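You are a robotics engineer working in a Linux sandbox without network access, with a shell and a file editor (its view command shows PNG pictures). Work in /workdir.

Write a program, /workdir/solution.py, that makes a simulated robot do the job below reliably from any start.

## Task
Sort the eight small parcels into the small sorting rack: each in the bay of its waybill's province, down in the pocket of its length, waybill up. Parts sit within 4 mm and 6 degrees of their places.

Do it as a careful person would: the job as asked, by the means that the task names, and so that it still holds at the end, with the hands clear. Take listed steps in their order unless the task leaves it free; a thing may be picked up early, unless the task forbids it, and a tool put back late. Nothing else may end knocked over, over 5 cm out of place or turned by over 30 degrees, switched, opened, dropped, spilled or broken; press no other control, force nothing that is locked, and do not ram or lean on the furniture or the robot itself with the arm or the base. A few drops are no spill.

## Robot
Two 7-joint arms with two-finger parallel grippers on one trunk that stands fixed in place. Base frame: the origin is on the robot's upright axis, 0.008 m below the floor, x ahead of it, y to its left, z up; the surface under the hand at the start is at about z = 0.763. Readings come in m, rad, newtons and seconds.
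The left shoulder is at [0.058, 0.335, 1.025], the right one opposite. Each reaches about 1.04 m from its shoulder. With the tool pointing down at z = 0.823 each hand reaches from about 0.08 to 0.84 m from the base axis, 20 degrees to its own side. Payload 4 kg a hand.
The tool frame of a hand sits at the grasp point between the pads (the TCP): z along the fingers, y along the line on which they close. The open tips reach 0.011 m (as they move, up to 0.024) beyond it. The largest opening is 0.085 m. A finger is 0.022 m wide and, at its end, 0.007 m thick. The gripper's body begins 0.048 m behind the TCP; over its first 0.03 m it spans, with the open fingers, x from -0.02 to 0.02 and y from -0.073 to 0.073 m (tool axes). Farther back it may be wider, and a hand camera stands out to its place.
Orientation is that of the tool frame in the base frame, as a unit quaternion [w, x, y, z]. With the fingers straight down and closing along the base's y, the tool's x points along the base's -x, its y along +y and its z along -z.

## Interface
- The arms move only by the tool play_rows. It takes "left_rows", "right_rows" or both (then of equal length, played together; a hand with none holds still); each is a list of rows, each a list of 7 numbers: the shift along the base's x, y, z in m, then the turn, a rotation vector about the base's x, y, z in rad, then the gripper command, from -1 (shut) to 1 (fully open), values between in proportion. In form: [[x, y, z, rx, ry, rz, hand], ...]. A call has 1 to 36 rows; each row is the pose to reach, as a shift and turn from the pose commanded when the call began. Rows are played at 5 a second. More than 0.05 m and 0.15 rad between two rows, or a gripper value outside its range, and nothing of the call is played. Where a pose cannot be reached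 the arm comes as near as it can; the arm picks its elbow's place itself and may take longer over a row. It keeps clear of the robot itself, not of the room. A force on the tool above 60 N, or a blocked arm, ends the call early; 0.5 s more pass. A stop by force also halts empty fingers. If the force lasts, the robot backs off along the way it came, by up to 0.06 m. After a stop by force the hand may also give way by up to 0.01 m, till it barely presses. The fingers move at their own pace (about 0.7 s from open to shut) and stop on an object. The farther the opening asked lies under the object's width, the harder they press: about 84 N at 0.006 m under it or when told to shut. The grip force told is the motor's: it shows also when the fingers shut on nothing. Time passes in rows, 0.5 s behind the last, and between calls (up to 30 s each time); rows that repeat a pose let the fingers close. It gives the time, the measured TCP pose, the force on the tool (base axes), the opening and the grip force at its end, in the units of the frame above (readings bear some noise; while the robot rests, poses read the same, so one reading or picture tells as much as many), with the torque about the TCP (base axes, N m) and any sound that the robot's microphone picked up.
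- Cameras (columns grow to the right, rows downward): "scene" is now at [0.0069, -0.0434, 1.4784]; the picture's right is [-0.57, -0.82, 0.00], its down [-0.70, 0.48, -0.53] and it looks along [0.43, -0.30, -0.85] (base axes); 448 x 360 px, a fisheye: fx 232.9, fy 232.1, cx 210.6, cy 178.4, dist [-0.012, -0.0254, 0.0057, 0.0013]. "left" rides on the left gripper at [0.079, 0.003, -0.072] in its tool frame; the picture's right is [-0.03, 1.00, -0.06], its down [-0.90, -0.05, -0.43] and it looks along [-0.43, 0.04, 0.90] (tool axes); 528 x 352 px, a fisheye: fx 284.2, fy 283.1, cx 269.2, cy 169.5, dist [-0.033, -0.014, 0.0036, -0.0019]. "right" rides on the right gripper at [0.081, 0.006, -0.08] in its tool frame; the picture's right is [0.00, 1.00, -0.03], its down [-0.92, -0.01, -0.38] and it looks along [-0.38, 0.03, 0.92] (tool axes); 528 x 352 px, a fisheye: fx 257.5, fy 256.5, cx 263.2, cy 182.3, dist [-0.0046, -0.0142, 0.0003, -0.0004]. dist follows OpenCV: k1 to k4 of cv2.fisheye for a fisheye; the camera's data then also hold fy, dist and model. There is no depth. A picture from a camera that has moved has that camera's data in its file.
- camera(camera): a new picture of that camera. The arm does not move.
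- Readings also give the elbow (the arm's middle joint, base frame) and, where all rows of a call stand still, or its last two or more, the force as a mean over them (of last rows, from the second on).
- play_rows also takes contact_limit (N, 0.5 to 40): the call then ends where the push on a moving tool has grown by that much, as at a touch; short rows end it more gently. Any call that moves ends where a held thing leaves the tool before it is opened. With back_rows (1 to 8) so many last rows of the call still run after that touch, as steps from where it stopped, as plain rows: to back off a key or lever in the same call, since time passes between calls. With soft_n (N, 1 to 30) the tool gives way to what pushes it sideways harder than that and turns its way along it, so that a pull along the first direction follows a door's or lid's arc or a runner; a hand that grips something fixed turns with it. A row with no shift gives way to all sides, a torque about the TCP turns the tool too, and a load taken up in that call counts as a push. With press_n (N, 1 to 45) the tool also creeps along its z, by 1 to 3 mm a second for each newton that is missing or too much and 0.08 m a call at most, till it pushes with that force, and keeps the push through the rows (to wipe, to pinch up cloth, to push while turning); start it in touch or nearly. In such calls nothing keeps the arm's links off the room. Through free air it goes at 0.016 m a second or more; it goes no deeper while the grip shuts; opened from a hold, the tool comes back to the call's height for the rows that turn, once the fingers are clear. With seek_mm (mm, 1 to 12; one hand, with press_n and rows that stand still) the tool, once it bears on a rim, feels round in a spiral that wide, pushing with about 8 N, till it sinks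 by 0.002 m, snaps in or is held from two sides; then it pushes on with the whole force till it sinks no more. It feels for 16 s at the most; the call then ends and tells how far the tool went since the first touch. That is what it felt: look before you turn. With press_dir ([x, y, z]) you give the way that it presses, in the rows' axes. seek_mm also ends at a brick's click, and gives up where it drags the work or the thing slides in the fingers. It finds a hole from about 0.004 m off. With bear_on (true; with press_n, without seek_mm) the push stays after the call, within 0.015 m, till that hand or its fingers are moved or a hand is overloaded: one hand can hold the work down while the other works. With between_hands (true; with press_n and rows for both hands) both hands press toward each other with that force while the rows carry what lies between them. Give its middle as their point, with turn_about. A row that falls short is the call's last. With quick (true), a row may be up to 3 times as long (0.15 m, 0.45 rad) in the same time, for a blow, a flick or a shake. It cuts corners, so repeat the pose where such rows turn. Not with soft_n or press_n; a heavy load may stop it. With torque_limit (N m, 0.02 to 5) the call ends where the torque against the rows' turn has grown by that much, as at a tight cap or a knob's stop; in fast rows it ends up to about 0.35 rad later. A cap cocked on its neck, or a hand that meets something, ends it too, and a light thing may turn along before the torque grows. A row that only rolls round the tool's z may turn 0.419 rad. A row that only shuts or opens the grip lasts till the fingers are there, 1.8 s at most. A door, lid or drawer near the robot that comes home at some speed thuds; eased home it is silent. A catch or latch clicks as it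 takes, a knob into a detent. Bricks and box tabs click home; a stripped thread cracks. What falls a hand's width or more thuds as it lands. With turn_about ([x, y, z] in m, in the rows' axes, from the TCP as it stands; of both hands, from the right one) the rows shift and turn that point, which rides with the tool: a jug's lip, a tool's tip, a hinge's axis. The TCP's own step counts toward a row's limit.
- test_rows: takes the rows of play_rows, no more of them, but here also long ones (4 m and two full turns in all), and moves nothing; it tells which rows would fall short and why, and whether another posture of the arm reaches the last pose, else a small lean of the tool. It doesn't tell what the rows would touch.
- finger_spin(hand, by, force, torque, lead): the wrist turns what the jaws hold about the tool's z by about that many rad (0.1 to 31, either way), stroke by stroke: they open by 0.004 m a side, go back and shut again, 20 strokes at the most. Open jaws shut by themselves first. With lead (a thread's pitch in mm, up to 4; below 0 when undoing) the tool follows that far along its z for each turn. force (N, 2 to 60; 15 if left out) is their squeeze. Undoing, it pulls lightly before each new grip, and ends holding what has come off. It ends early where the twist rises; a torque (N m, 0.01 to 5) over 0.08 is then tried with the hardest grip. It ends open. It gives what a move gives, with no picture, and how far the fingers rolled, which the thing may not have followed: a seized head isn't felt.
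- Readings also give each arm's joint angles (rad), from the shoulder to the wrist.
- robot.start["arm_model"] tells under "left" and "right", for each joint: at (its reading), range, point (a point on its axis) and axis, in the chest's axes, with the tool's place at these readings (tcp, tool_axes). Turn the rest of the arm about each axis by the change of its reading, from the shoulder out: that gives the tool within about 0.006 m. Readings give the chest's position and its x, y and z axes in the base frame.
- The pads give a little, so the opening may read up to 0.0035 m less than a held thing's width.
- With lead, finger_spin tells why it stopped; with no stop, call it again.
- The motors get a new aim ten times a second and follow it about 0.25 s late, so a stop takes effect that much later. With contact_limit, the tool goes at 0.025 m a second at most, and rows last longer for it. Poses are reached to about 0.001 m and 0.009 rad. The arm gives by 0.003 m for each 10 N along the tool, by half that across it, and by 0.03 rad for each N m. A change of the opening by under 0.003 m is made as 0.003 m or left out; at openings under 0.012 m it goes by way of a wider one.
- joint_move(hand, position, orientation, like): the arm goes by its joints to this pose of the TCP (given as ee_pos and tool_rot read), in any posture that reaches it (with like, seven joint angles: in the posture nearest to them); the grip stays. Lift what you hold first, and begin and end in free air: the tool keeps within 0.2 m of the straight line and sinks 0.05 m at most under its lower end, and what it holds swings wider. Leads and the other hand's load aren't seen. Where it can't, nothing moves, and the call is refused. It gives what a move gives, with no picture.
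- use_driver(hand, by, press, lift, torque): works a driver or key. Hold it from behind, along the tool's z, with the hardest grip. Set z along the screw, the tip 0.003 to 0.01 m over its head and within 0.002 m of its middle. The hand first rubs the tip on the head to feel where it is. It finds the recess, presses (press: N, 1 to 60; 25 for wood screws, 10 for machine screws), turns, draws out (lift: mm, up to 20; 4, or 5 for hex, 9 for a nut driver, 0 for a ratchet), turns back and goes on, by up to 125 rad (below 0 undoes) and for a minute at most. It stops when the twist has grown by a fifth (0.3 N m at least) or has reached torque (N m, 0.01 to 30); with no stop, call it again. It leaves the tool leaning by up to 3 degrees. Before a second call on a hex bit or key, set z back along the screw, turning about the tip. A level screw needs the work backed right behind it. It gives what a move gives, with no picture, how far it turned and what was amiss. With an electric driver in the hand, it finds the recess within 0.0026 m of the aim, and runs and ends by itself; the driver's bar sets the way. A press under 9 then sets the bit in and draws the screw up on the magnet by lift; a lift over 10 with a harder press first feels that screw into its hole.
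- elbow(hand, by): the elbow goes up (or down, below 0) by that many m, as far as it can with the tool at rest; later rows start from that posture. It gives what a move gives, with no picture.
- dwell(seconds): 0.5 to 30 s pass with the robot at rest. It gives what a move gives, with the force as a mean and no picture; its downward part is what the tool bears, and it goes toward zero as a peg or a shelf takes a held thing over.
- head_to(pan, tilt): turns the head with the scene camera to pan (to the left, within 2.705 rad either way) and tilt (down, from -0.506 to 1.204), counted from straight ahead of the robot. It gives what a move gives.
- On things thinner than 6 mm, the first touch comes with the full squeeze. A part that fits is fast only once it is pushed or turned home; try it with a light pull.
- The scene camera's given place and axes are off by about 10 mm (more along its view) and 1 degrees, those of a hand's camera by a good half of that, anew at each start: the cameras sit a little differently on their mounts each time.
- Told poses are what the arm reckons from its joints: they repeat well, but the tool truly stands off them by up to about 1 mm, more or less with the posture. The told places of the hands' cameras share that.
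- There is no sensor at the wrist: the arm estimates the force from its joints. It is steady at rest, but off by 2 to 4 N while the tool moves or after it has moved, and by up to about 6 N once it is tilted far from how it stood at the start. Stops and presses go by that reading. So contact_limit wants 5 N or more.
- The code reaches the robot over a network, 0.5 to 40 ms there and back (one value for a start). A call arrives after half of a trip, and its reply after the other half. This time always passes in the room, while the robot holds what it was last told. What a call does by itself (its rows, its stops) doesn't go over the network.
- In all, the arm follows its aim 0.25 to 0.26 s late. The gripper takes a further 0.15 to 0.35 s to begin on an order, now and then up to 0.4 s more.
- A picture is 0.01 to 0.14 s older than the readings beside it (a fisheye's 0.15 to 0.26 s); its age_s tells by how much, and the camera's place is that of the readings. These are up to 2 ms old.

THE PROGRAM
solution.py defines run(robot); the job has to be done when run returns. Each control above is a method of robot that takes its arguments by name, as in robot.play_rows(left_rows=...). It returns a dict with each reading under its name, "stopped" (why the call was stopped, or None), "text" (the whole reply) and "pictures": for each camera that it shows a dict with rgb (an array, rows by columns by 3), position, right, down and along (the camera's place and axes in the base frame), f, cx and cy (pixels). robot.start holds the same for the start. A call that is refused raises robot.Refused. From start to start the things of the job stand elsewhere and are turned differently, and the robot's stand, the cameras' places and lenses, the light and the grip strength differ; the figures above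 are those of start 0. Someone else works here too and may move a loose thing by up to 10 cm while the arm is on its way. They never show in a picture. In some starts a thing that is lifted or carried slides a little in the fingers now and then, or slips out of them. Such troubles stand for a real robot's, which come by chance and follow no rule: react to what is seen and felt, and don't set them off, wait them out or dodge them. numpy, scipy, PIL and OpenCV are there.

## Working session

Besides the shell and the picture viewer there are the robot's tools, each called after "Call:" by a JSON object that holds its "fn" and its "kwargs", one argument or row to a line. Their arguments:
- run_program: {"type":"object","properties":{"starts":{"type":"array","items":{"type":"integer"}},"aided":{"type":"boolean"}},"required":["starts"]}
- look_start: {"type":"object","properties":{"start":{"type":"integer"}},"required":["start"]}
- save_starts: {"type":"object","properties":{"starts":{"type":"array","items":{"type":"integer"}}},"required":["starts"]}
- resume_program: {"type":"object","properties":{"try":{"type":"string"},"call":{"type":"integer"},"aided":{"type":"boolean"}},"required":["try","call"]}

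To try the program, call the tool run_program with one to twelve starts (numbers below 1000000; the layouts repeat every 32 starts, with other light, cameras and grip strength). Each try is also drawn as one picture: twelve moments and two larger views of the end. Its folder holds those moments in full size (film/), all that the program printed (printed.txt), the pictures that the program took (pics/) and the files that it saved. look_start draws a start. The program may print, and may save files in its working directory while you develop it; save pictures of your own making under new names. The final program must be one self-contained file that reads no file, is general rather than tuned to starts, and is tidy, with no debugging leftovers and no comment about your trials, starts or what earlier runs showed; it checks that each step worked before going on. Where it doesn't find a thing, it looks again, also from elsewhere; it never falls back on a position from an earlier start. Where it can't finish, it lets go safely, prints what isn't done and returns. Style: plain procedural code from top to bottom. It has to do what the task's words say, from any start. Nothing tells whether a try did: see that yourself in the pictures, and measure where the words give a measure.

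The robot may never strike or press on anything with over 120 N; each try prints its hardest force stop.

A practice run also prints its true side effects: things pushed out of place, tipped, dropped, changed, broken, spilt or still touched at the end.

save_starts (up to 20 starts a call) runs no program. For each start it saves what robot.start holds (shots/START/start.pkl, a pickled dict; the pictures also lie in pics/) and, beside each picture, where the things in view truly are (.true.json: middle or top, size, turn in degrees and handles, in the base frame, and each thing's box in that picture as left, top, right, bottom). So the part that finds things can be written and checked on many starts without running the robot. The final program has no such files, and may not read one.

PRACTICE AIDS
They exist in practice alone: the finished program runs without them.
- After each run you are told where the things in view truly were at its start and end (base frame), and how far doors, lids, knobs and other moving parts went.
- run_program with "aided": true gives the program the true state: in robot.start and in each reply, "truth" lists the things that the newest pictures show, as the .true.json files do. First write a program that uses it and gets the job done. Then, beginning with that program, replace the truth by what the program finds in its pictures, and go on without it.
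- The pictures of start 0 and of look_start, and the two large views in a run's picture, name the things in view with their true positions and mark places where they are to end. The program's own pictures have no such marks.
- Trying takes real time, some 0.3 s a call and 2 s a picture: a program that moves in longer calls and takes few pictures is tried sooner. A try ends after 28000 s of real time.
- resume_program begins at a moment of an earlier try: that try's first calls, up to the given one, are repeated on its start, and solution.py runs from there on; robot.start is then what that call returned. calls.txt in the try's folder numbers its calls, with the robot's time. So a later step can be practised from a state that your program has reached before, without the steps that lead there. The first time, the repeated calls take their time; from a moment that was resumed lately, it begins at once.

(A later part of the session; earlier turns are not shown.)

```bash
cd /workdir && cat src/f_work.py
```

```text
# ---------------------------------------------------------------- handling a parcel

def is_holding(job, hand):
    readings = job["readings"]
    return readings[hand + "_grip_force"] > 0.7 and readings[hand + "_grip_width"] > 0.025


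def raised(tool, rise):
    """The tool drawn up along the plane of its pads."""
    return moved(tool, rise * unit(UP - tool[2, 1] * tool[:3, 1]))


def reach_for(job, plan):
    """Bring the open fingers around the parcel, looking on the way; gives the last view, or None if it has moved."""
    hand, kind = plan["hand"], plan["kind"]
    make_room(job, hand, job["parcels"][kind])
    job["opening"][hand] = plan["span"] + 2 * plan["gap"]
    for rise in (0.07, 0.038, 0):
        expected = job["parcels"][kind]
        pick = expected @ plan["grip"]
        if rise > 0.05:
            arrived = travel(job, hand, raised(pick, rise))
        else:
            arrived = move(job, hand, [raised(pick, 0.038), raised(pick, rise)], contact_limit=7)
        view = take_view(job, hand)
        seen = kind in note_parcels(job, view, [expected[2, 3]])
        if kind not in job["parcels"]:
            return None
        if not seen and (plan["to_pocket"] or not arrived):
            search(job, [kind], [expected[:3, 3]])
            return None
        if not arrived or not near(job["parcels"][kind], expected, 0.012, 0.12) or kind not in unsorted(job):
            return None
    return view


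def close_on(job, hand, opening):
    """Close the fingers to an opening, coming from a clearly wider one; gives their force."""
    if job["opening"][hand] < opening + 0.003:
        set_opening(job, hand, opening + 0.005)
    set_opening(job, hand, opening)
    return job["readings"][hand + "_grip_force"]


def grip_lightly(job, plan, view, pose):
    """Feel for a light grip in small steps. How far it narrows the first waybill tells whether the cartons are soft."""
    hand, kind = plan["hand"], plan["kind"]
    _, width, height = parcel_size(job, kind)
    level = pose[2, 2] > 0.999
    opening, narrowest = (width - 0.0006, width - LIGHT_SQUEEZE) if level else (width + 0.0015, height - 0.007)
    touches, views = 0, [view]
    while opening > narrowest:
        force = close_on(job, hand, opening)
        touches += touches > 0 or force > TOUCH_FORCE
        if touches and job["firm"] is None:
            views.append(take_view(job, hand))
        if force > (SURE_GRIP if touches < 3 else LIGHT_GRIP + 0.5 * min(job["slips"], 2) if touches < 5 else 1.7):
            break
        opening -= 0.00025 if level or touches else 0.0006
    if job["firm"] is None and touches:
        _, matches, widths = zip(*[align_waybill(job, seen, pose, kind[0], squeeze=0.1) for seen in views])
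        if min(matches) > 0.8:
            job["firm"] = width * (widths[0] - min(widths)) < max(0.0004, 0.000125 * force)


def grip_parcel(job, plan, view, pose):
    """Grip soft cartons lightly and stiff ones firmly; tells whether the fingers hold the parcel."""
    hand, width = plan["hand"], plan["span"]
    if not (job["firm"] and plan["to_pocket"]):
        grip_lightly(job, plan, view, pose)
    if not plan["to_pocket"]:
        width = job["readings"][hand + "_grip_width"]
    if job["firm"]:
        close_on(job, hand, width - FIRM_SQUEEZE)
        job["firm"] = not is_holding(job, hand) or job["readings"][hand + "_grip_width"] > width - FIRM_SQUEEZE / 2
    return is_holding(job, hand)


def measure_held(job, view, kind, held, bias):
    """Find the waybill between the fingers, also if it has slid; gives its pose in the tool frame, or None."""
    for pitch, down, along in itertools.product((0, 0.25, -0.25), (0, 0.01), (0, 0.006, -0.006, 0.012, -0.012)):
        guess = view["tool"] @ held @ frame((along, 0, -down), (0, pitch, 0))
        pose, match, _ = align_waybill(job, view, guess, kind[0], 0.3, 0.03)
        if match > 0.8:
            return np.linalg.inv(view["tool"]) @ pose @ bias
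    return None


def carry(job, plan, goal):
    """Take the held parcel to above a pose; tells whether it got there."""
    load = parcel_points(job, plan["kind"], plan["held"])
    path = carrying_path(job, plan["hand"], load, goal @ np.linalg.inv(plan["held"]))
    return move(job, plan["hand"], path) and is_holding(job, plan["hand"])


def lower_into_pocket(job, plan, bias):
    """Line the held parcel up over its pocket and lower it in; tells whether it is seen to sit on the floor."""
    hand, kind = plan["hand"], plan["kind"]
    correction, lowered = np.zeros(3), False
    for _ in range(16):
        view = take_view(job, hand)
        tool = view["tool"]
        held = measure_held(job, view, kind, plan["held"], bias) if is_holding(job, hand) else None
        if held is None or abs(held[1, 1]) < 0.99:
            return False
        plan["held"] = held
        track_rack(job, dict(view, clear=masked(job, view, view["clear"], [parcel_points(job, kind, tool @ held)])))
        if is_seated(job, kind, tool @ held):
            return True
        if lowered:
            # Caught on a rim, the parcel tips toward the side on which there is room.
            correction = 0.5 * correction + 0.0017 * unit((tool @ held)[:3, 2] * [1, 1, 0])
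        goal = moved(seat_pose(job, kind) @ plan["way_round"] @ np.linalg.inv(held), correction)
        over_rim = moved(goal, UP * (job["scale"] * POCKET_DEPTH + 0.006))
        lowered = not lowered and near(tool, over_rim, 0.003, 0.04)
        if lowered:
            move(job, hand, [over_rim, moved(goal, -0.001 * UP)], contact_limit=6)
            continue
        height = max(tool[2, 3], over_rim[2, 3] + 0.008)
        move(job, hand, [at_height(tool, height), at_height(over_rim, height)], step=0.015)
        if not move(job, hand, [over_rim], contact_limit=9):
            return False
    return False


def set_down(job, plan, goal):
    """Carry the held parcel to a pose outside the pockets and lower it till it touches."""
    if carry(job, plan, goal):
        move(job, plan["hand"], [moved(goal, -0.002 * UP) @ np.linalg.inv(plan["held"])], contact_limit=6)


def let_go(job, hand):
    """Open the fingers a little and draw them out upward."""
    set_opening(job, hand, job["readings"][hand + "_grip_width"] + 2 * RELEASE_GAP)
    move(job, hand, [raised(tool_pose(job, hand), 0.05)], step=0.015)


def transfer(job, plan):
    """Carry out a plan, put the parcel back if it won't go into its pocket, and see where it is afterward."""
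    hand, kind = plan["hand"], plan["kind"]
    job["tries"][kind].append(job["parcels"][kind] @ plan["grip"])
    view = reach_for(job, plan)
    if not view:
        return
    pose = job["parcels"].pop(kind)
    height = (pose[2, 3] - job["rack"][2, 3]) / job["scale"] - TRAY_FLOOR
    if pose[2, 2] > 0.999 and abs(height - np.mean(PARCEL_HEIGHTS[kind[1]])) < 0.008:
        job["heights"].setdefault(kind, height)
    # The lean that the camera sees in the waybill while it lies at rest is taken out of what it sees in the fingers.
    bias = np.linalg.inv(align_waybill(job, view, pose, kind[0], 0.3, 0.03)[0]) @ pose
    plan["held"] = np.linalg.inv(view["tool"]) @ pose
    if grip_parcel(job, plan, view, pose):
        if not plan["to_pocket"]:
            set_down(job, plan, plan["goal"])
        elif not (carry(job, plan, plan["goal"]) and lower_into_pocket(job, plan, bias)) and is_holding(job, hand):
            set_down(job, plan, pose)
        job["slips"] += not is_holding(job, hand)
    expected = job["parcels"][kind] = tool_pose(job, hand) @ plan["held"]
    let_go(job, hand)
    if kind not in note_parcels(job, take_view(job, hand)):
        search(job, [kind], [expected[:3, 3]] + [pose[:3, 3]] * (not near(pose, expected, 0.1, np.pi)))


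def drag(job, plan):
    """Press the shut fingers lightly on the parcel, draw it aside, and see where it is afterward."""
    hand, kind, touch = plan["hand"], plan["kind"], plan["touch"]
    job["tries"][kind].append(touch)
    make_room(job, hand, touch)
    job["opening"][hand] = 0.0
    if travel(job, hand, raised(touch, 0.04)):
        move(job, hand, [raised(touch, 0.01)], contact_limit=6)
        play(job, hand, [np.r_[plan["shift"] * max(part, 0), 0, 0, 0] for part in np.linspace(-1, 1, 32)], press_n=5)
        move(job, hand, [raised(tool_pose(job, hand), 0.05)], step=0.015)
    search(job, [kind], [touch[:3, 3]])


# ---------------------------------------------------------------- the job

def sort_parcels(job):
    """Sort what can be sorted and look the rack over; search for the rest and sort again, a few times over."""
    for target in work_areas(job)[:2]:
        note_parcels(job, look_at(job, nearer_hand(target), target, *SEARCH_VIEWS[0]), [target[2]])
    job["tray_places"] = [pose[:3, 3] for pose in job["parcels"].values()]
    for attempt in range(4):
        if attempt:
            search(job, unsorted(job), work_areas(job))
        while plan := plan_next(job):
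            (drag if "shift" in plan else transfer)(job, plan)
        check_rack(job)
        if not unsorted(job):
            return


def clear_hands(job):
    """Lower and let go what a hand may still hold, and take both hands out of the way."""
    for hand in HANDS:
        if is_holding(job, hand):
            move(job, hand, [at_height(tool_pose(job, hand), job["rack"][2, 3] + 0.035)], contact_limit=6)
            let_go(job, hand)
        park(job, hand)


def run(robot):
    job = {"robot": robot, "readings": dict(robot.start), "opening": dict.fromkeys(HANDS, FULL_OPENING),
           "rack": frame((0.6, 0, 0.755)), "scale": 1.0, "mount_error": {hand: np.zeros(6) for hand in HANDS},
           "parcels": {}, "heights": {}, "tries": {kind: [] for kind in KINDS},
           "home": {}, "fell_short": dict.fromkeys(HANDS, False), "busy_hand": None, "firm": None, "slips": 0}
    job["mount"] = {hand: np.linalg.inv(tool_pose(job, hand)) @ told_camera(robot.start["pictures"][hand])
                    for hand in HANDS}
    for steps in (turn_cameras_outward, survey_rack, sort_parcels), (clear_hands,):
        try:
            for step in steps:
                step(job)
        except (RuntimeError, robot.Refused) as trouble:
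            print("Stopped:", trouble)
    left = [f"{length} parcel for {province}" for province, length in unsorted(job)]
    print("Not sorted: " + ", ".join(left) if left else "All eight parcels are in their pockets.")
```

```bash
cd /workdir && cat src/b_see.py src/d_survey.py
```

```text
# ---------------------------------------------------------------- pictures

def blur(image, sigma):
    return cv2.GaussianBlur(image, (0, 0), sigma)


def sample(image, pixels):
    pixels = pixels.astype(np.float32)
    return cv2.remap(image, pixels[..., 0], pixels[..., 1], cv2.INTER_LINEAR)


def told_camera(picture):
    axes = np.column_stack([picture["right"], picture["down"], picture["along"]])
    return frame(picture["position"], Rotation.from_matrix(axes).as_rotvec())


def camera_pose(job, view):
    error = job["mount_error"][view["hand"]]
    return view["told"] @ frame(error[:3], error[3:])


def to_pixels(view, points):
    """The fisheye's picture of points that are given in the camera's own frame."""
    lens = view["lens"]
    radius = np.maximum(norm(points[..., :2]), 1e-9)
    angle = np.minimum(np.arctan2(radius, points[..., 2]), 1.3)
    bent = angle * np.polyval([*lens["dist"][::-1], 1], angle ** 2)
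    return points[..., :2] * (bent / radius)[..., None] * [lens["f"], lens["fy"]] + [lens["cx"], lens["cy"]]


def project(job, view, points):
    return to_pixels(view, local(camera_pose(job, view), points))


def level_plane(job, view, height):
    """A level frame at this height, in the middle of the picture."""
    camera = camera_pose(job, view)
    return frame(camera[:3, 3] + camera[:3, 2] * (height - camera[2, 3]) / min(camera[2, 2], -0.2))


def masked(job, view, mask, bodies):
    """The mask without what the given bodies (sets of points) cover in the picture."""
    mask = mask.copy()
    for points in bodies:
        outline = cv2.convexHull(project(job, view, points).astype(np.int32))
        cv2.fillConvexPoly(mask, outline, 0)
        cv2.polylines(mask, [outline], True, 0, 6)
    return mask


def clear_of_parcels(job, view):
    return masked(job, view, view["clear"], [parcel_points(job, *parcel) for parcel in job["parcels"].items()])


def make_view(job, hand, picture, tool, opening):
    """Prepare a picture. The ratio of blue to red (tint) tells the materials apart in light and in shade."""
    rgb = np.asarray(picture["rgb"], np.float32)
    smooth = blur(rgb, 0.6)
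    view = {"hand": hand, "lens": picture, "told": told_camera(picture), "tool": tool, "rgb": smooth,
            "grey": rgb.mean(2), "tint": np.log((smooth[..., 2] + 4) / (smooth[..., 0] + 4))}
    lit = np.zeros(rgb.shape[:2], np.float32)
    bright = cv2.findNonZero((blur(view["grey"], 1) > 12).astype(np.uint8))
    if bright is not None:
        cv2.fillConvexPoly(lit, cv2.convexHull(bright), 1)
    fingers = [apply(tool, box_points(low, high, (3, 2, 3))) for low, high in hand_parts(opening)]
    view["clear"] = masked(job, view, cv2.erode(lit, np.ones((9, 9))), fingers)
    return view


# ---------------------------------------------------------------- the rack

def first_hits(origin, rays):
    """The distance and the material of what each ray meets first on the rack."""
    inverse = 1 / np.where(abs(rays) < 1e-9, 1e-9, rays)[:, None]
    a, b = (RACK_LOWS - origin) * inverse, (RACK_HIGHS - origin) * inverse
    enter, leave = np.minimum(a, b).max(2), np.maximum(a, b).min(2)
    enter[(enter >= leave) | (enter <= 0)] = 9.0
    part, distance = enter.argmin(1), enter.min(1)
    material = np.where(distance < 9.0, RACK_MATERIALS[part], TABLE)
    flank = origin[2] + distance * rays[:, 2] < RACK_HIGHS[part, 2] - 1e-5
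    return distance, np.where((material == PLATE) & flank, OTHER, material)


def visible_edges(job, view):
    """The edge points of walls and name plates that should show, with normals toward the wall or the plate."""
    origin = local(job["rack"], camera_pose(job, view)[:3, 3]) / job["scale"]
    rays = unit(EDGE_POINTS - origin)
    across = unit(np.cross(rays, EDGE_DIRECTIONS))
    (near_a, a), (near_b, b), (_, wide_a), (_, wide_b) = [
        first_hits(origin, rays + angle * across) for angle in (2e-4, -2e-4, 0.008, -0.008)]
    wall = (np.maximum(a, b) == BLUE) & (np.minimum(a, b) == BODY)
    keep = (wall | (np.maximum(a, b) == PLATE)) & (a != b) & (a == wide_a) & (b == wide_b)
    keep &= abs(np.minimum(near_a, near_b) - norm(EDGE_POINTS - origin)) < 0.002
    pixels, ahead, inside = [project(job, view, apply(job["rack"], job["scale"] * (EDGE_POINTS + 1e-4 * step)))
                             for step in (0, EDGE_DIRECTIONS, across * np.sign(a - b)[:, None])]
    normals = unit(ahead - pixels)[:, ::-1] * [1, -1]
    normals *= np.sign(((inside - pixels) * normals).sum(1))[:, None]
    keep &= sample(clear_of_parcels(job, view), pixels[None])[0] > 0.99
    return EDGE_POINTS[keep], pixels[keep], normals[keep], wall[keep]


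def edge_strength(view, pixels, normals, wall):
    """The step across each edge at the given pixels (edges x places x 2); about 1 for a clear edge."""
    across, along = normals[:, None], normals[:, None, ::-1] * [1.5, -1.5]
    steps = [sum(sample(image, pixels + slide * along + 0.6 * across)
                 - sample(image, pixels + slide * along - 0.6 * across) for slide in (-1, 0, 1))
             for image in (view["tint"], view["grey"])]
    return np.where(wall[:, None], steps[0] / 0.3, steps[1] / 30)


def match_edges(job, view, radius, slide=0):
    """Find the rack's edges within radius pixels, after sliding them as a whole by up to slide pixels."""
    points, pixels, normals, wall = visible_edges(job, view)
    if len(points) < 10:
        return {"view": view, "points": points[:0], "pixels": pixels[:0], "normals": normals[:0], "expected": 0}
    if slide:
        shifts = grid(slide + 1, slide + 1, 2)[..., :2].reshape(-1, 2)
        strength = edge_strength(view, pixels[::2, None] + shifts, normals[::2], wall[::2])
        pixels = pixels + shifts[np.clip(strength, -1, 1).sum(0).argmax()]
    steps = np.arange(-radius - 0.5, radius + 0.6, 0.5)
    strength = edge_strength(view, pixels[:, None] + steps[:, None] * normals[:, None], normals, wall)
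    best = strength[:, 1:-1].argmax(1) + 1
    before, peak, after = [strength[np.arange(len(best)), best + step] for step in (-1, 0, 1)]
    found = (peak >= before) & (peak >= after) & (peak > 0.45)
    distance = steps[best] + 0.25 * (before - after) / np.minimum(before - 2 * peak + after, -1e-6)
    return {"view": view, "points": points[found], "pixels": (pixels + distance[:, None] * normals)[found],
            "normals": normals[found], "expected": len(points)}


def edge_errors(job, matches):
    return np.concatenate([
        ((project(job, match["view"], apply(job["rack"], job["scale"] * match["points"])) - match["pixels"])
         * match["normals"]).sum(1) for match in matches])


def adjusted(job, change):
    """The job with its rack (x, y, z, heading, scale) and both cameras' mounts (6 numbers each) changed."""
    errors = {hand: job["mount_error"][hand] + part for hand, part in zip(HANDS, change[5:].reshape(2, 6))}
    return dict(job, rack=moved(job["rack"], change[:3], UP * change[3]), scale=job["scale"] + change[4],
                mount_error=errors)


def fit_rack(job, views, rack_doubt, mount_doubt=(1e-6, 1e-6), radii=(5, 3, 2), slide=0):
    """Fit rack and mounts to the views, each as far as it is in doubt; only the last view may need to slide.

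    Gives the fitted job, the share of the last view's edges that agree with it, and how many those are.
    """
    doubt = np.r_[rack_doubt, np.tile(np.repeat(mount_doubt, 3), 2)]
    state = np.zeros(len(doubt))
    for stage, radius in enumerate(radii):
        fitted = adjusted(job, state * doubt)
        matches = [match_edges(fitted, view, min(radius, 3)) for view in views[:-1]]
        matches.append(match_edges(fitted, views[-1], radius, 0 if stage else slide))
        errors = edge_errors(fitted, matches)
        slopes = np.column_stack([(edge_errors(adjusted(fitted, nudge), matches) - errors) / 1e-5
                                  for nudge in 1e-5 * np.eye(len(doubt))])
        arm_slopes = np.split((slopes[:, 5:11] + slopes[:, 11:]) * np.repeat(ARM_DOUBT, 3),
                              np.cumsum([len(match["points"]) for match in matches[:-1]], dtype=int))
        slopes = np.hstack([slopes * doubt, block_diag(*arm_slopes) * (len(views) > 1)])
        step, prior = np.zeros(slopes.shape[1]), np.pad(state, (0, 6 * len(views)))
        for _ in range(8):
            weights = 0.5 / (1 + ((errors + slopes @ step) * 3 / radius) ** 2)
            step = -np.linalg.solve(slopes.T * weights @ slopes + np.eye(len(step)),
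                                    slopes.T @ (weights * errors) + prior)
        state += step[:len(state)]
    fitted = adjusted(job, state * doubt)
    agreeing = int((abs(edge_errors(fitted, matches[-1:])) < 1.5).sum())
    return fitted, agreeing / max(matches[-1]["expected"], 1), agreeing


def guess_rack(job, view):
    """Search the table for the pattern of the blue pocket walls; gives the likeliest poses with their scales."""
    pitch, size, patch = 0.003, 300, 125
    walls = np.minimum(cv2.morphologyEx(blur(view["tint"], 0.8), cv2.MORPH_TOPHAT, np.ones((13, 13))), 0.35)
    walls *= view["clear"] * (view["tint"] > -0.3)
    middle = level_plane(job, view, job["rack"][2, 3])[:3, 3]
    guesses = []
    for angle in np.radians(np.arange(-60, 61, 3)):
        plane = apply(frame(middle, UP * angle), grid(size, size, pitch))
        levels = [blur(sample(walls, project(job, view, plane + UP * (floor + RIM / 2))), 1) for _, floor in ROWS]
        for scale in np.arange(0.88, 1.13, 0.03):
            score = 0
            for row, level in enumerate(levels):
                pattern = np.zeros((patch, patch), np.float32)
                for bay, length in itertools.product((2 * row, 2 * row + 1), PARCEL_LENGTH):
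                    half = np.array([PARCEL_LENGTH[length], PARCEL_WIDTH]) / 2 + POCKET_PLAY + WALL / 2
                    corners = patch // 2 - (pocket_middle(bay, length)[:2] + [half, -half]) * scale / pitch
                    cv2.rectangle(pattern, *np.rint(corners[:, ::-1]).astype(int).tolist(), 1)
                score = score + cv2.matchTemplate(level, blur(pattern, 1) - blur(pattern, 4), cv2.TM_CCORR)
            _, peak, _, (column, line) = cv2.minMaxLoc(score)
            guesses.append((peak, frame(plane[line + patch // 2, column + patch // 2], UP * angle), scale))
    return [guess[1:] for guess in sorted(guesses, key=lambda guess: -guess[0])[:4]]


def read_plates(job, views):
    """Read the characters on the name plates; gives each province's bay, or None if they are not clear."""
    scores = np.zeros((len(PROVINCES), len(BAYS)))
    for view, (bay, (front, middle, floor)) in itertools.product(views, enumerate(BAYS)):
        plate = grid(26, 150, 0.001) + [front + np.mean(PLATE_SPAN), middle, floor + PLATE_TOP]
        image = sample(view["grey"], project(job, view, apply(job["rack"], job["scale"] * plate)))
        for index, province in enumerate(PROVINCES):
            match = cv2.matchTemplate(blur(image, 0.6), blur(WAYBILLS[province], 0.6)[23:43], cv2.TM_CCOEFF_NORMED)
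            scores[index, bay] = max(scores[index, bay], match.max() * (image.min() > 0))
    provinces, bays = linear_sum_assignment(-scores)
    return dict(zip(PROVINCES, bays)) if scores[provinces, bays].min() > 0.55 else None


# ---------------------------------------------------------------- the waybills

WAYBILL_GRID = grid(70, 42, 0.001)


def print_contrast(image, seen, sigma):
    """The print without the shading across it, scaled to length one over the pixels that are seen."""
    weight = seen.astype(np.float32)
    fine, coarse = [(blur(image * weight, s) + 1e-6) / (blur(weight, s) + 1e-6) for s in (sigma, 3 + 2 * sigma)]
    contrast = fine / coarse - np.mean((fine / coarse)[seen])
    return contrast / (norm(contrast[seen]) + 1e-9)


def align_waybill(job, view, pose, province, lean=1e-5, squeeze=1e-5, sigmas=(2.0, 1.2, 0.7)):
    """Refine a waybill's pose on its print, as far as it may lean and be squeezed; gives pose, match and stretch."""
    camera = camera_pose(job, view)[:3, 3]
    grey = blur(view["grey"], 0.0004 * view["lens"]["f"] / max(norm(camera - pose[:3, 3]), 0.05))
    stiffness = (0.005 / np.array([0.01, 0.01, 0.01, lean, lean, 0.2, squeeze])) ** 2
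    total, match = np.zeros(7), 0.0
    for sigma in sigmas:
        for _ in range(8):
            points = job["scale"] * WAYBILL_GRID * [1, 1 + total[6], 1]
            pixels, rays = project(job, view, apply(pose, points)), points - local(pose, camera)
            seen = np.pad(sample(view["clear"], pixels)[1:-1, 1:-1] > 0.99, 1)
            if seen[22:58].mean() < 0.4 or rays[0, 0, 2] > -0.02:
                return pose, 0.0, 0.0
            wanted, shown = [print_contrast(image, seen, sigma) for image in (WAYBILLS[province], sample(grey, pixels))]
            match = float(shown[seen] @ wanted[seen])
            slope = np.dstack(np.gradient(wanted, -0.001 * job["scale"]))
            slope = np.dstack([slope, -(slope * rays[..., :2]).sum(2) / rays[..., 2]])
            inner = cv2.erode(seen.astype(np.uint8), None) > 0
            slopes = np.dstack([slope, np.cross(points, slope), slope[..., 1] * points[..., 1]])[inner]
            step = np.linalg.solve(slopes.T @ slopes + np.diag(stiffness),
                                   slopes.T @ (wanted - shown / max(match, 0.5))[inner] - stiffness * total)
            total += step
            pose = pose @ frame(step[:3], step[3:6])
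            if norm(slopes @ step) < 0.01 * sigma:
                break
    return pose, match, total[6]


def paper_and_ink(rgb):
    """From a picture at 1 mm a pixel: where it is white and where it has fine dark strokes, at 2 mm a pixel."""
    paper = cv2.morphologyEx(rgb, cv2.MORPH_CLOSE, cv2.getStructuringElement(cv2.MORPH_ELLIPSE, (13, 13)))
    layers = np.sqrt(paper[..., 2]), ((paper - rgb) / np.sqrt(paper + 10))[..., 0]
    return [blur(cv2.resize(layer, None, fx=0.5, fy=0.5, interpolation=cv2.INTER_AREA), 0.8) for layer in layers]


def spot_waybills(job, view, plane, size=320):
    """Rough poses of what looks like a waybill in a square of this plane, size steps of 2 mm wide."""
    pixels = project(job, view, apply(plane, grid(2 * size, 2 * size, 0.001 * job["scale"])))
    layers = paper_and_ink(sample(view["rgb"], pixels))
    waybill = np.pad(100 * np.mean(list(WAYBILLS.values()), 0), 1, "edge")
    paper, ink = paper_and_ink(np.dstack([np.pad(waybill, 5, constant_values=card) for card in (80, 60, 30)]))
    places = grid(size, size, 0.002 * job["scale"])
    peaks = []
    for degrees in range(0, 360, 8):
        turn = cv2.getRotationMatrix2D(((size - 1) / 2,) * 2, -degrees, 1)
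        white, strokes = [cv2.warpAffine(layer, turn, (size, size)) for layer in layers]
        score = (0.3 * cv2.matchTemplate(white, paper, cv2.TM_CCOEFF_NORMED)
                 + 0.7 * cv2.matchTemplate(strokes[2:-2, 2:-2], ink[2:-2, 2:-2], cv2.TM_CCOEFF_NORMED))
        for line, column in np.argwhere((score > 0.5) & (score == cv2.dilate(score, np.ones((15, 15))))):
            window = np.s_[line:line + paper.shape[0], column:column + paper.shape[1]]
            if strokes[window].std() > 0.3:
                pose = plane @ frame(turn=UP * np.radians(degrees)) @ frame(places[window].mean((0, 1)))
                peaks.append((score[line, column], pose))
    spots = []
    for _, pose in sorted(peaks, key=lambda peak: -peak[0]):
        if all(norm(pose[:3, 3] - other[:3, 3]) > 0.02 for other in spots):
            spots.append(pose)
    return spots[:14]


def read_waybill(job, view, spot):
    """Try every province both ways round on a spot; gives province and pose, both None if none stands out."""
    trials = [align_waybill(job, view, spot @ way_round, province, 0.1, sigmas=(2.0,))
              for province in PROVINCES for way_round in BOTH_WAYS_ROUND]
    pose, match, _ = max(trials, key=lambda trial: trial[1])
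    if match < 0.6:
        return None, None
    trials = sorted([(*align_waybill(job, view, pose, province, 0.3, sigmas=(1.2, 0.8)), province)
                     for province in PROVINCES], key=lambda trial: -trial[1])
    pose, match, _, province = trials[0]
    if match < 0.72 or match - trials[1][1] < 0.06:
        return None, None
    # A waybill looks much the same when it leans to the opposite side of the line of sight.
    opposite = moved(pose @ BOTH_WAYS_ROUND[1], turn=np.pi * unit(offset(camera_pose(job, view), pose)[0]))
    opposite, opposite_match, _ = align_waybill(job, view, opposite, province, 0.3, sigmas=(1.2, 0.8))
    level = max(pose, opposite, key=lambda pose: pose[2, 2])
    level, level_match, _ = align_waybill(job, view, frame(level[:3, 3], UP * heading(level)), province, sigmas=(0.8,))
    if 1 - opposite_match < 0.9 * (1 - match):
        pose, match = opposite, opposite_match
    return province, level if pose[2, 2] > 0.9992 or 1 - level_match < 1.08 * (1 - match) else pose


def length_evidence(job, view, pose):
    """For each end, the share of the top that a long parcel would have there which does show as cardboard."""
    def patch(distance, rows):
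        pixels = project(job, view, apply(pose, job["scale"] * (grid(rows, 40, 0.001) + [distance, 0, 0])))
        return np.log(sample(view["rgb"], pixels)[sample(view["clear"], pixels) > 0.99] + 4)

    paper = np.percentile(patch(0, 60), 75, axis=0)
    rims = np.vstack([patch(0.039, 2), patch(-0.039, 2)]) - paper
    if len(rims) < 20:
        return []
    card = np.median(rims[rims.mean(1) <= np.median(rims.mean(1))], axis=0)
    shares = []
    for end in (patch(0.0505, 8) - paper, patch(-0.0505, 8) - paper):
        if len(end) > 100:
            tint, light = end[:, 2] - end[:, 0], end.mean(1)
            brown = (tint < -0.25) & (tint > card[2] - card[0] - 0.4) & (light > min(card.mean(), -0.6) - 0.35)
            shares.append(np.mean(brown | (light > -0.1) & (tint < 0.04)))
    return shares


# ---------------------------------------------------------------- a parcel that has tumbled

def cardboard_maps(job, views):
    """For each view, how much each pixel has the tint of the known parcels' cardboard, and where those aren't."""
    clear = [clear_of_parcels(job, view) for view in views]
    tints = np.concatenate([view["tint"][view["clear"] > free] for view, free in zip(views, clear)])
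    card = np.median(np.r_[tints[tints < -0.35], -0.8])
    likeness = [np.float32(np.interp(view["tint"] / card, (0.2, 0.7, 1.15, 1.6), (0, 1, 1, 0))) for view in views]
    return [(view, cv2.morphologyEx(image, cv2.MORPH_OPEN, np.ones((3, 3))), free)
            for view, image, free in zip(views, likeness, clear)]


def outline_contrast(job, maps, size, middles, turns, sigma):
    """For boxes at many places, how well edges of cardboard surround the outline, on average over the views."""
    sides = np.array([pair for pair in itertools.combinations([*np.eye(3), *-np.eye(3)], 2) if not np.dot(*pair)])
    edges = sides.sum(1)[:, None] + np.cross(sides[:, 0], sides[:, 1])[:, None] * np.linspace(-1, 1, 7)[:, None]
    points = middles[:, None] + edges.reshape(-1, 3) * size / 2 @ turns.inv().as_matrix()
    total = 0
    for view, image, free in maps:
        image = blur(image * free, sigma) / (blur(free, sigma) + 1e-3)
        down, right = np.gradient(image) * free * 2.5 * np.hypot(sigma, 1)
        pixels = project(job, view, points).reshape(-1, 12, 7, 2)
        steps, places = np.diff(pixels, axis=2), (pixels[:, :, 1:] + pixels[:, :, :-1]) / 2
        slopes = sample(np.dstack([-down, right]), places.reshape(len(places), -1, 2)).reshape(steps.shape)
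        camera = turns.inv().apply(camera_pose(job, view)[:3, 3] - middles) / size
        outline = 1.0 * (camera @ sides[:, 0].T > 0.5) - (camera @ sides[:, 1].T > 0.5)
        lengths = norm(steps) * abs(outline)[..., None]
        inward, one_sided = ((slopes * steps).sum((2, 3)) * outline).sum(1), (slopes * lengths[..., None]).sum((1, 2))
        total += (inward - norm(one_sided)) / (lengths.sum((1, 2)) + 1)
    return total / len(maps)


def fit_carton(job, kind, views, around):
    """Search near a point for the outline of a parcel that lies anyhow; gives the contrast and its middle's pose."""
    maps, size, table = cardboard_maps(job, views), parcel_size(job, kind), job["rack"][2, 3]
    chance = np.random.default_rng(0)
    middles = around + chance.uniform((-0.16, -0.16, 0), (0.16, 0.16, 0), (12000, 3))
    middles[:, 2] = table + chance.triangular(0.02, 0.02, 0.14, len(middles))
    turns = Rotation.from_quat(chance.normal(size=(len(middles), 4)))
    best = np.argsort(-outline_contrast(job, maps, size, middles, turns, 9.0))[:40]
    for spread in np.geomspace(1, 0.04, 30):
        parents = np.repeat(best, 30)
        nudges = chance.normal(0, spread, (len(parents), 6)) * np.tile(np.linspace(0, 1, 30), len(best))[:, None]
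        middles = middles[parents] + 0.012 * nudges[:, :3]
        turns = turns[parents] * Rotation.from_rotvec(nudges[:, 3:] * [0.8, 0.4, 0.4])
        middles[:, 2] = np.maximum(middles[:, 2], table + abs(turns.as_matrix()[:, 2]) @ size / 2)
        contrast = outline_contrast(job, maps, size, middles, turns, 1 + 7 * spread)
        best = contrast.reshape(-1, 30).argmax(1) + 30 * np.arange(len(best))
    best = contrast.argmax()
    return contrast[best], frame(middles[best], turns[best].as_rotvec())


def find_waybill_side(job, kind, views, middle):
    """The pose of the parcel that has this outline. A waybill that doesn't show is put on the side seen least."""
    size, showing = parcel_size(job, kind), []
    for quarter in range(4):
        side = middle @ frame(turn=(quarter * np.pi / 2, 0, 0)) @ frame(UP * size[2 - quarter % 2] / 2)
        facing = [unit(local(side, camera_pose(job, view)[:3, 3]))[2] for view in views]
        for index in np.argsort(facing)[:-3:-1]:
            for spot in [side, *spot_waybills(job, views[index], side, 70)] if facing[index] > 0.25 else []:
                province, pose = read_waybill(job, views[index], spot)
                if province == kind[0]:
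                    return pose
        showing.append(max(facing))
    return middle @ frame(turn=(np.argmin(showing) * np.pi / 2, 0, 0)) @ frame(UP * size / 2)

# ---------------------------------------------------------------- looking

def take_view(job, hand):
    picture = job["robot"].camera(camera=hand)["pictures"][hand]
    return make_view(job, hand, picture, tool_pose(job, hand), job["readings"][hand + "_grip_width"])


def look_at(job, hand, target, yaw, tilt, distance):
    """Take a picture of a point from this distance, with the point a little above the picture's middle."""
    pose = hand_pose(target, yaw, tilt) @ frame(-apply(job["mount"][hand], distance * np.array([0, -0.12, 1])))
    pose = within_reach(hand, pose, target)
    make_room(job, hand, pose)
    travel(job, hand, at_height(pose, max(pose[2, 3], job["rack"][2, 3] + TRAVEL_HEIGHT - 0.02)))
    return take_view(job, hand)


def find_rack(job):
    """Look over the table, from one place after another, till the rack shows; gives the view that shows it."""
    for x, y in itertools.product((0.62, 0.5, 0.74), (-0.04, 0.04, -0.25, 0.25)):
        view = look_at(job, nearer_hand((x, y)), np.array([x, y, job["rack"][2, 3]]), 0, 0.4, 0.46)
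        fits = [fit_rack(dict(job, rack=rack, scale=scale), [view], (0.02, 0.02, 0.01, 0.1, 0.05), radii=(5, 3, 2, 2))
                for rack, scale in guess_rack(job, view)]
        fitted, share, count = max(fits, key=lambda fit: fit[2])
        if share > 0.65 and count > 150:
            job.update(fitted)
            return view
    raise RuntimeError("the sorting rack wasn't found")


def survey_rack(job):
    """Measure the rack and both cameras' mounts from several sides, and read the bays' name plates."""
    views = [find_rack(job)]
    for hand in sorted(HANDS, key=lambda hand: hand != views[0]["hand"]):
        side = HANDS[hand]
        for yaw, tilt, distance in ((0, 0.4, 0.42), (0, 0.7, 0.3), (0, 0.35, 0.22), (0.9, -0.05, 0.25),
                                    (-1.5, 0.6, 0.27), (-2.6, 0, 0.27), (-0.7, 0.3, 0.3), (0, 0.1, 0.3)):
            view = look_at(job, hand, apply(job["rack"], 0.04 * UP), side * yaw, tilt, distance)
            fitted, share, _ = fit_rack(job, views + [view], (0.01, 0.01, 0.01, 0.03, 0.03), (0.006, 0.01),
                                        radii=(7, 5, 3, 2), slide=30)
            if share > 0.6:
                job.update(fitted)
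                views.append(view)
            if sum(view["hand"] == hand for view in views[1:]) == 6:
                break
        if sum(view["hand"] == hand for view in views) < 3:
            raise RuntimeError(f"the {hand} camera doesn't show the rack clearly")
    job["bays"] = read_plates(job, views)
    if not job["bays"]:
        raise RuntimeError("the bays' name plates can't be read")


def track_rack(job, view):
    """Follow the rack, and what is in it, in a picture from close by; tells whether it shows."""
    fitted, share, count = fit_rack(job, [view], (0.001, 0.001, 0.0002, 0.002, 0))
    if share < 0.55:
        guesses = [job["rack"]] + [rack for rack, _ in guess_rack(job, view) if near(rack, job["rack"], 0.11, 0.6)]
        fitted, share, count = max([fit_rack(dict(job, rack=rack), [view], (0.02, 0.02, 0, 0.1, 0), radii=(7, 5, 3, 2),
                                             slide=30) for rack in guesses], key=lambda fit: fit[1] * fit[2])
        if share < 0.65 or count < 80:
            return False
    change = fitted["rack"] @ np.linalg.inv(job["rack"])
    job["parcels"].update({kind: change @ job["parcels"][kind] for kind in set(KINDS) - set(unsorted(job))})
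    job["rack"] = fitted["rack"]
    return True


def is_at_hand(view, pose):
    return norm(offset(view["tool"], pose)[0] * [1, 1, 0.3]) < 0.05


def identify(job, view, province, pose):
    """The kind of the parcel under a waybill, by where the province's two were last seen or else by its ends."""
    pair, known = [(province, length) for length in PARCEL_LENGTH], job["parcels"]
    before = next((kind for kind in pair if kind in known and near(pose, known[kind], 0.02, 0.5)), None)
    possible = [kind for kind in pair if kind not in known or near(pose, known[kind], 0.15, np.pi)]
    if before:
        possible = pair if is_at_hand(view, pose) and set(pair) <= set(unsorted(job)) else [before]
    shares = length_evidence(job, view, pose)
    if len(shares) < 2 and not before:
        return None
    if len(possible) == 2 and min(shares, default=1) < 0.3:
        return province, "short"
    if len(possible) == len(shares) == 2 and min(shares) > 0.58:
        return province, "long"
    return possible[0] if len(possible) == 1 else before


def note_parcels(job, view, heights=()):
    """Note the parcels whose waybills show where they were last seen or at about these heights; gives their kinds."""
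    seen = {}
    spots = [spot for height in heights for spot in spot_waybills(job, view, level_plane(job, view, height))]
    for spot in [*job["parcels"].values(), *spots]:
        province, pose = read_waybill(job, view, spot)
        if not province or any(near(pose, other, 0.025, np.pi) for other in seen.values()):
            continue
        kind, at_hand = identify(job, view, province, pose), is_at_hand(view, pose)
        if kind and (at_hand or kind not in seen):
            seen[kind] = pose
            if at_hand or kind not in job["parcels"] or not near(pose, job["parcels"][kind], 0.012, 0.3):
                job["parcels"] = {other: place for other, place in job["parcels"].items()
                                  if not near(place, pose, 0.025, np.pi)} | {kind: pose}
    return list(seen)


def work_areas(job):
    """Points at the waybills' height on both sides of the rack, where the trays stand, and over the rack."""
    return apply(job["rack"], job["scale"] * np.array([(0.02, 0.34, 0.046), (0.02, -0.34, 0.046), (0, 0, 0.08)]))


def search(job, kinds, places):
    """Look at places from side after side till these parcels show, also tumbled; those that don't count as missing."""
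    job["parcels"] = {kind: pose for kind, pose in job["parcels"].items() if kind not in kinds}
    areas = [([], np.r_[place[:2], job["rack"][2, 3] + 0.046]) for place in places]
    for viewpoint, (views, target) in itertools.product(SEARCH_VIEWS, areas):
        if set(kinds) <= set(job["parcels"]):
            return
        job["opening"][nearer_hand(target)] = FULL_OPENING
        views.append(look_at(job, nearer_hand(target), target, *viewpoint))
        note_parcels(job, views[-1], target[2] + np.array([0, 0.037, 0.074]))
    for kind in sorted(set(kinds) - set(job["parcels"])):
        contrast, middle, views = max([(*fit_carton(job, kind, views, target), views) for views, target in areas],
                                      key=lambda fit: fit[0])
        if contrast > 0.16:
            job["parcels"][kind] = find_waybill_side(job, kind, views, middle)


def check_rack(job):
    """Look the rack over, and look for the sorted parcels that don't show in their pockets."""
    view = look_at(job, job["busy_hand"], work_areas(job)[2], *SEARCH_VIEWS[0])
    track_rack(job, view)
    seen = note_parcels(job, view)
    for kind in KINDS:
        if kind not in seen + unsorted(job):
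            search(job, [kind], [job["parcels"][kind][:3, 3]])
```

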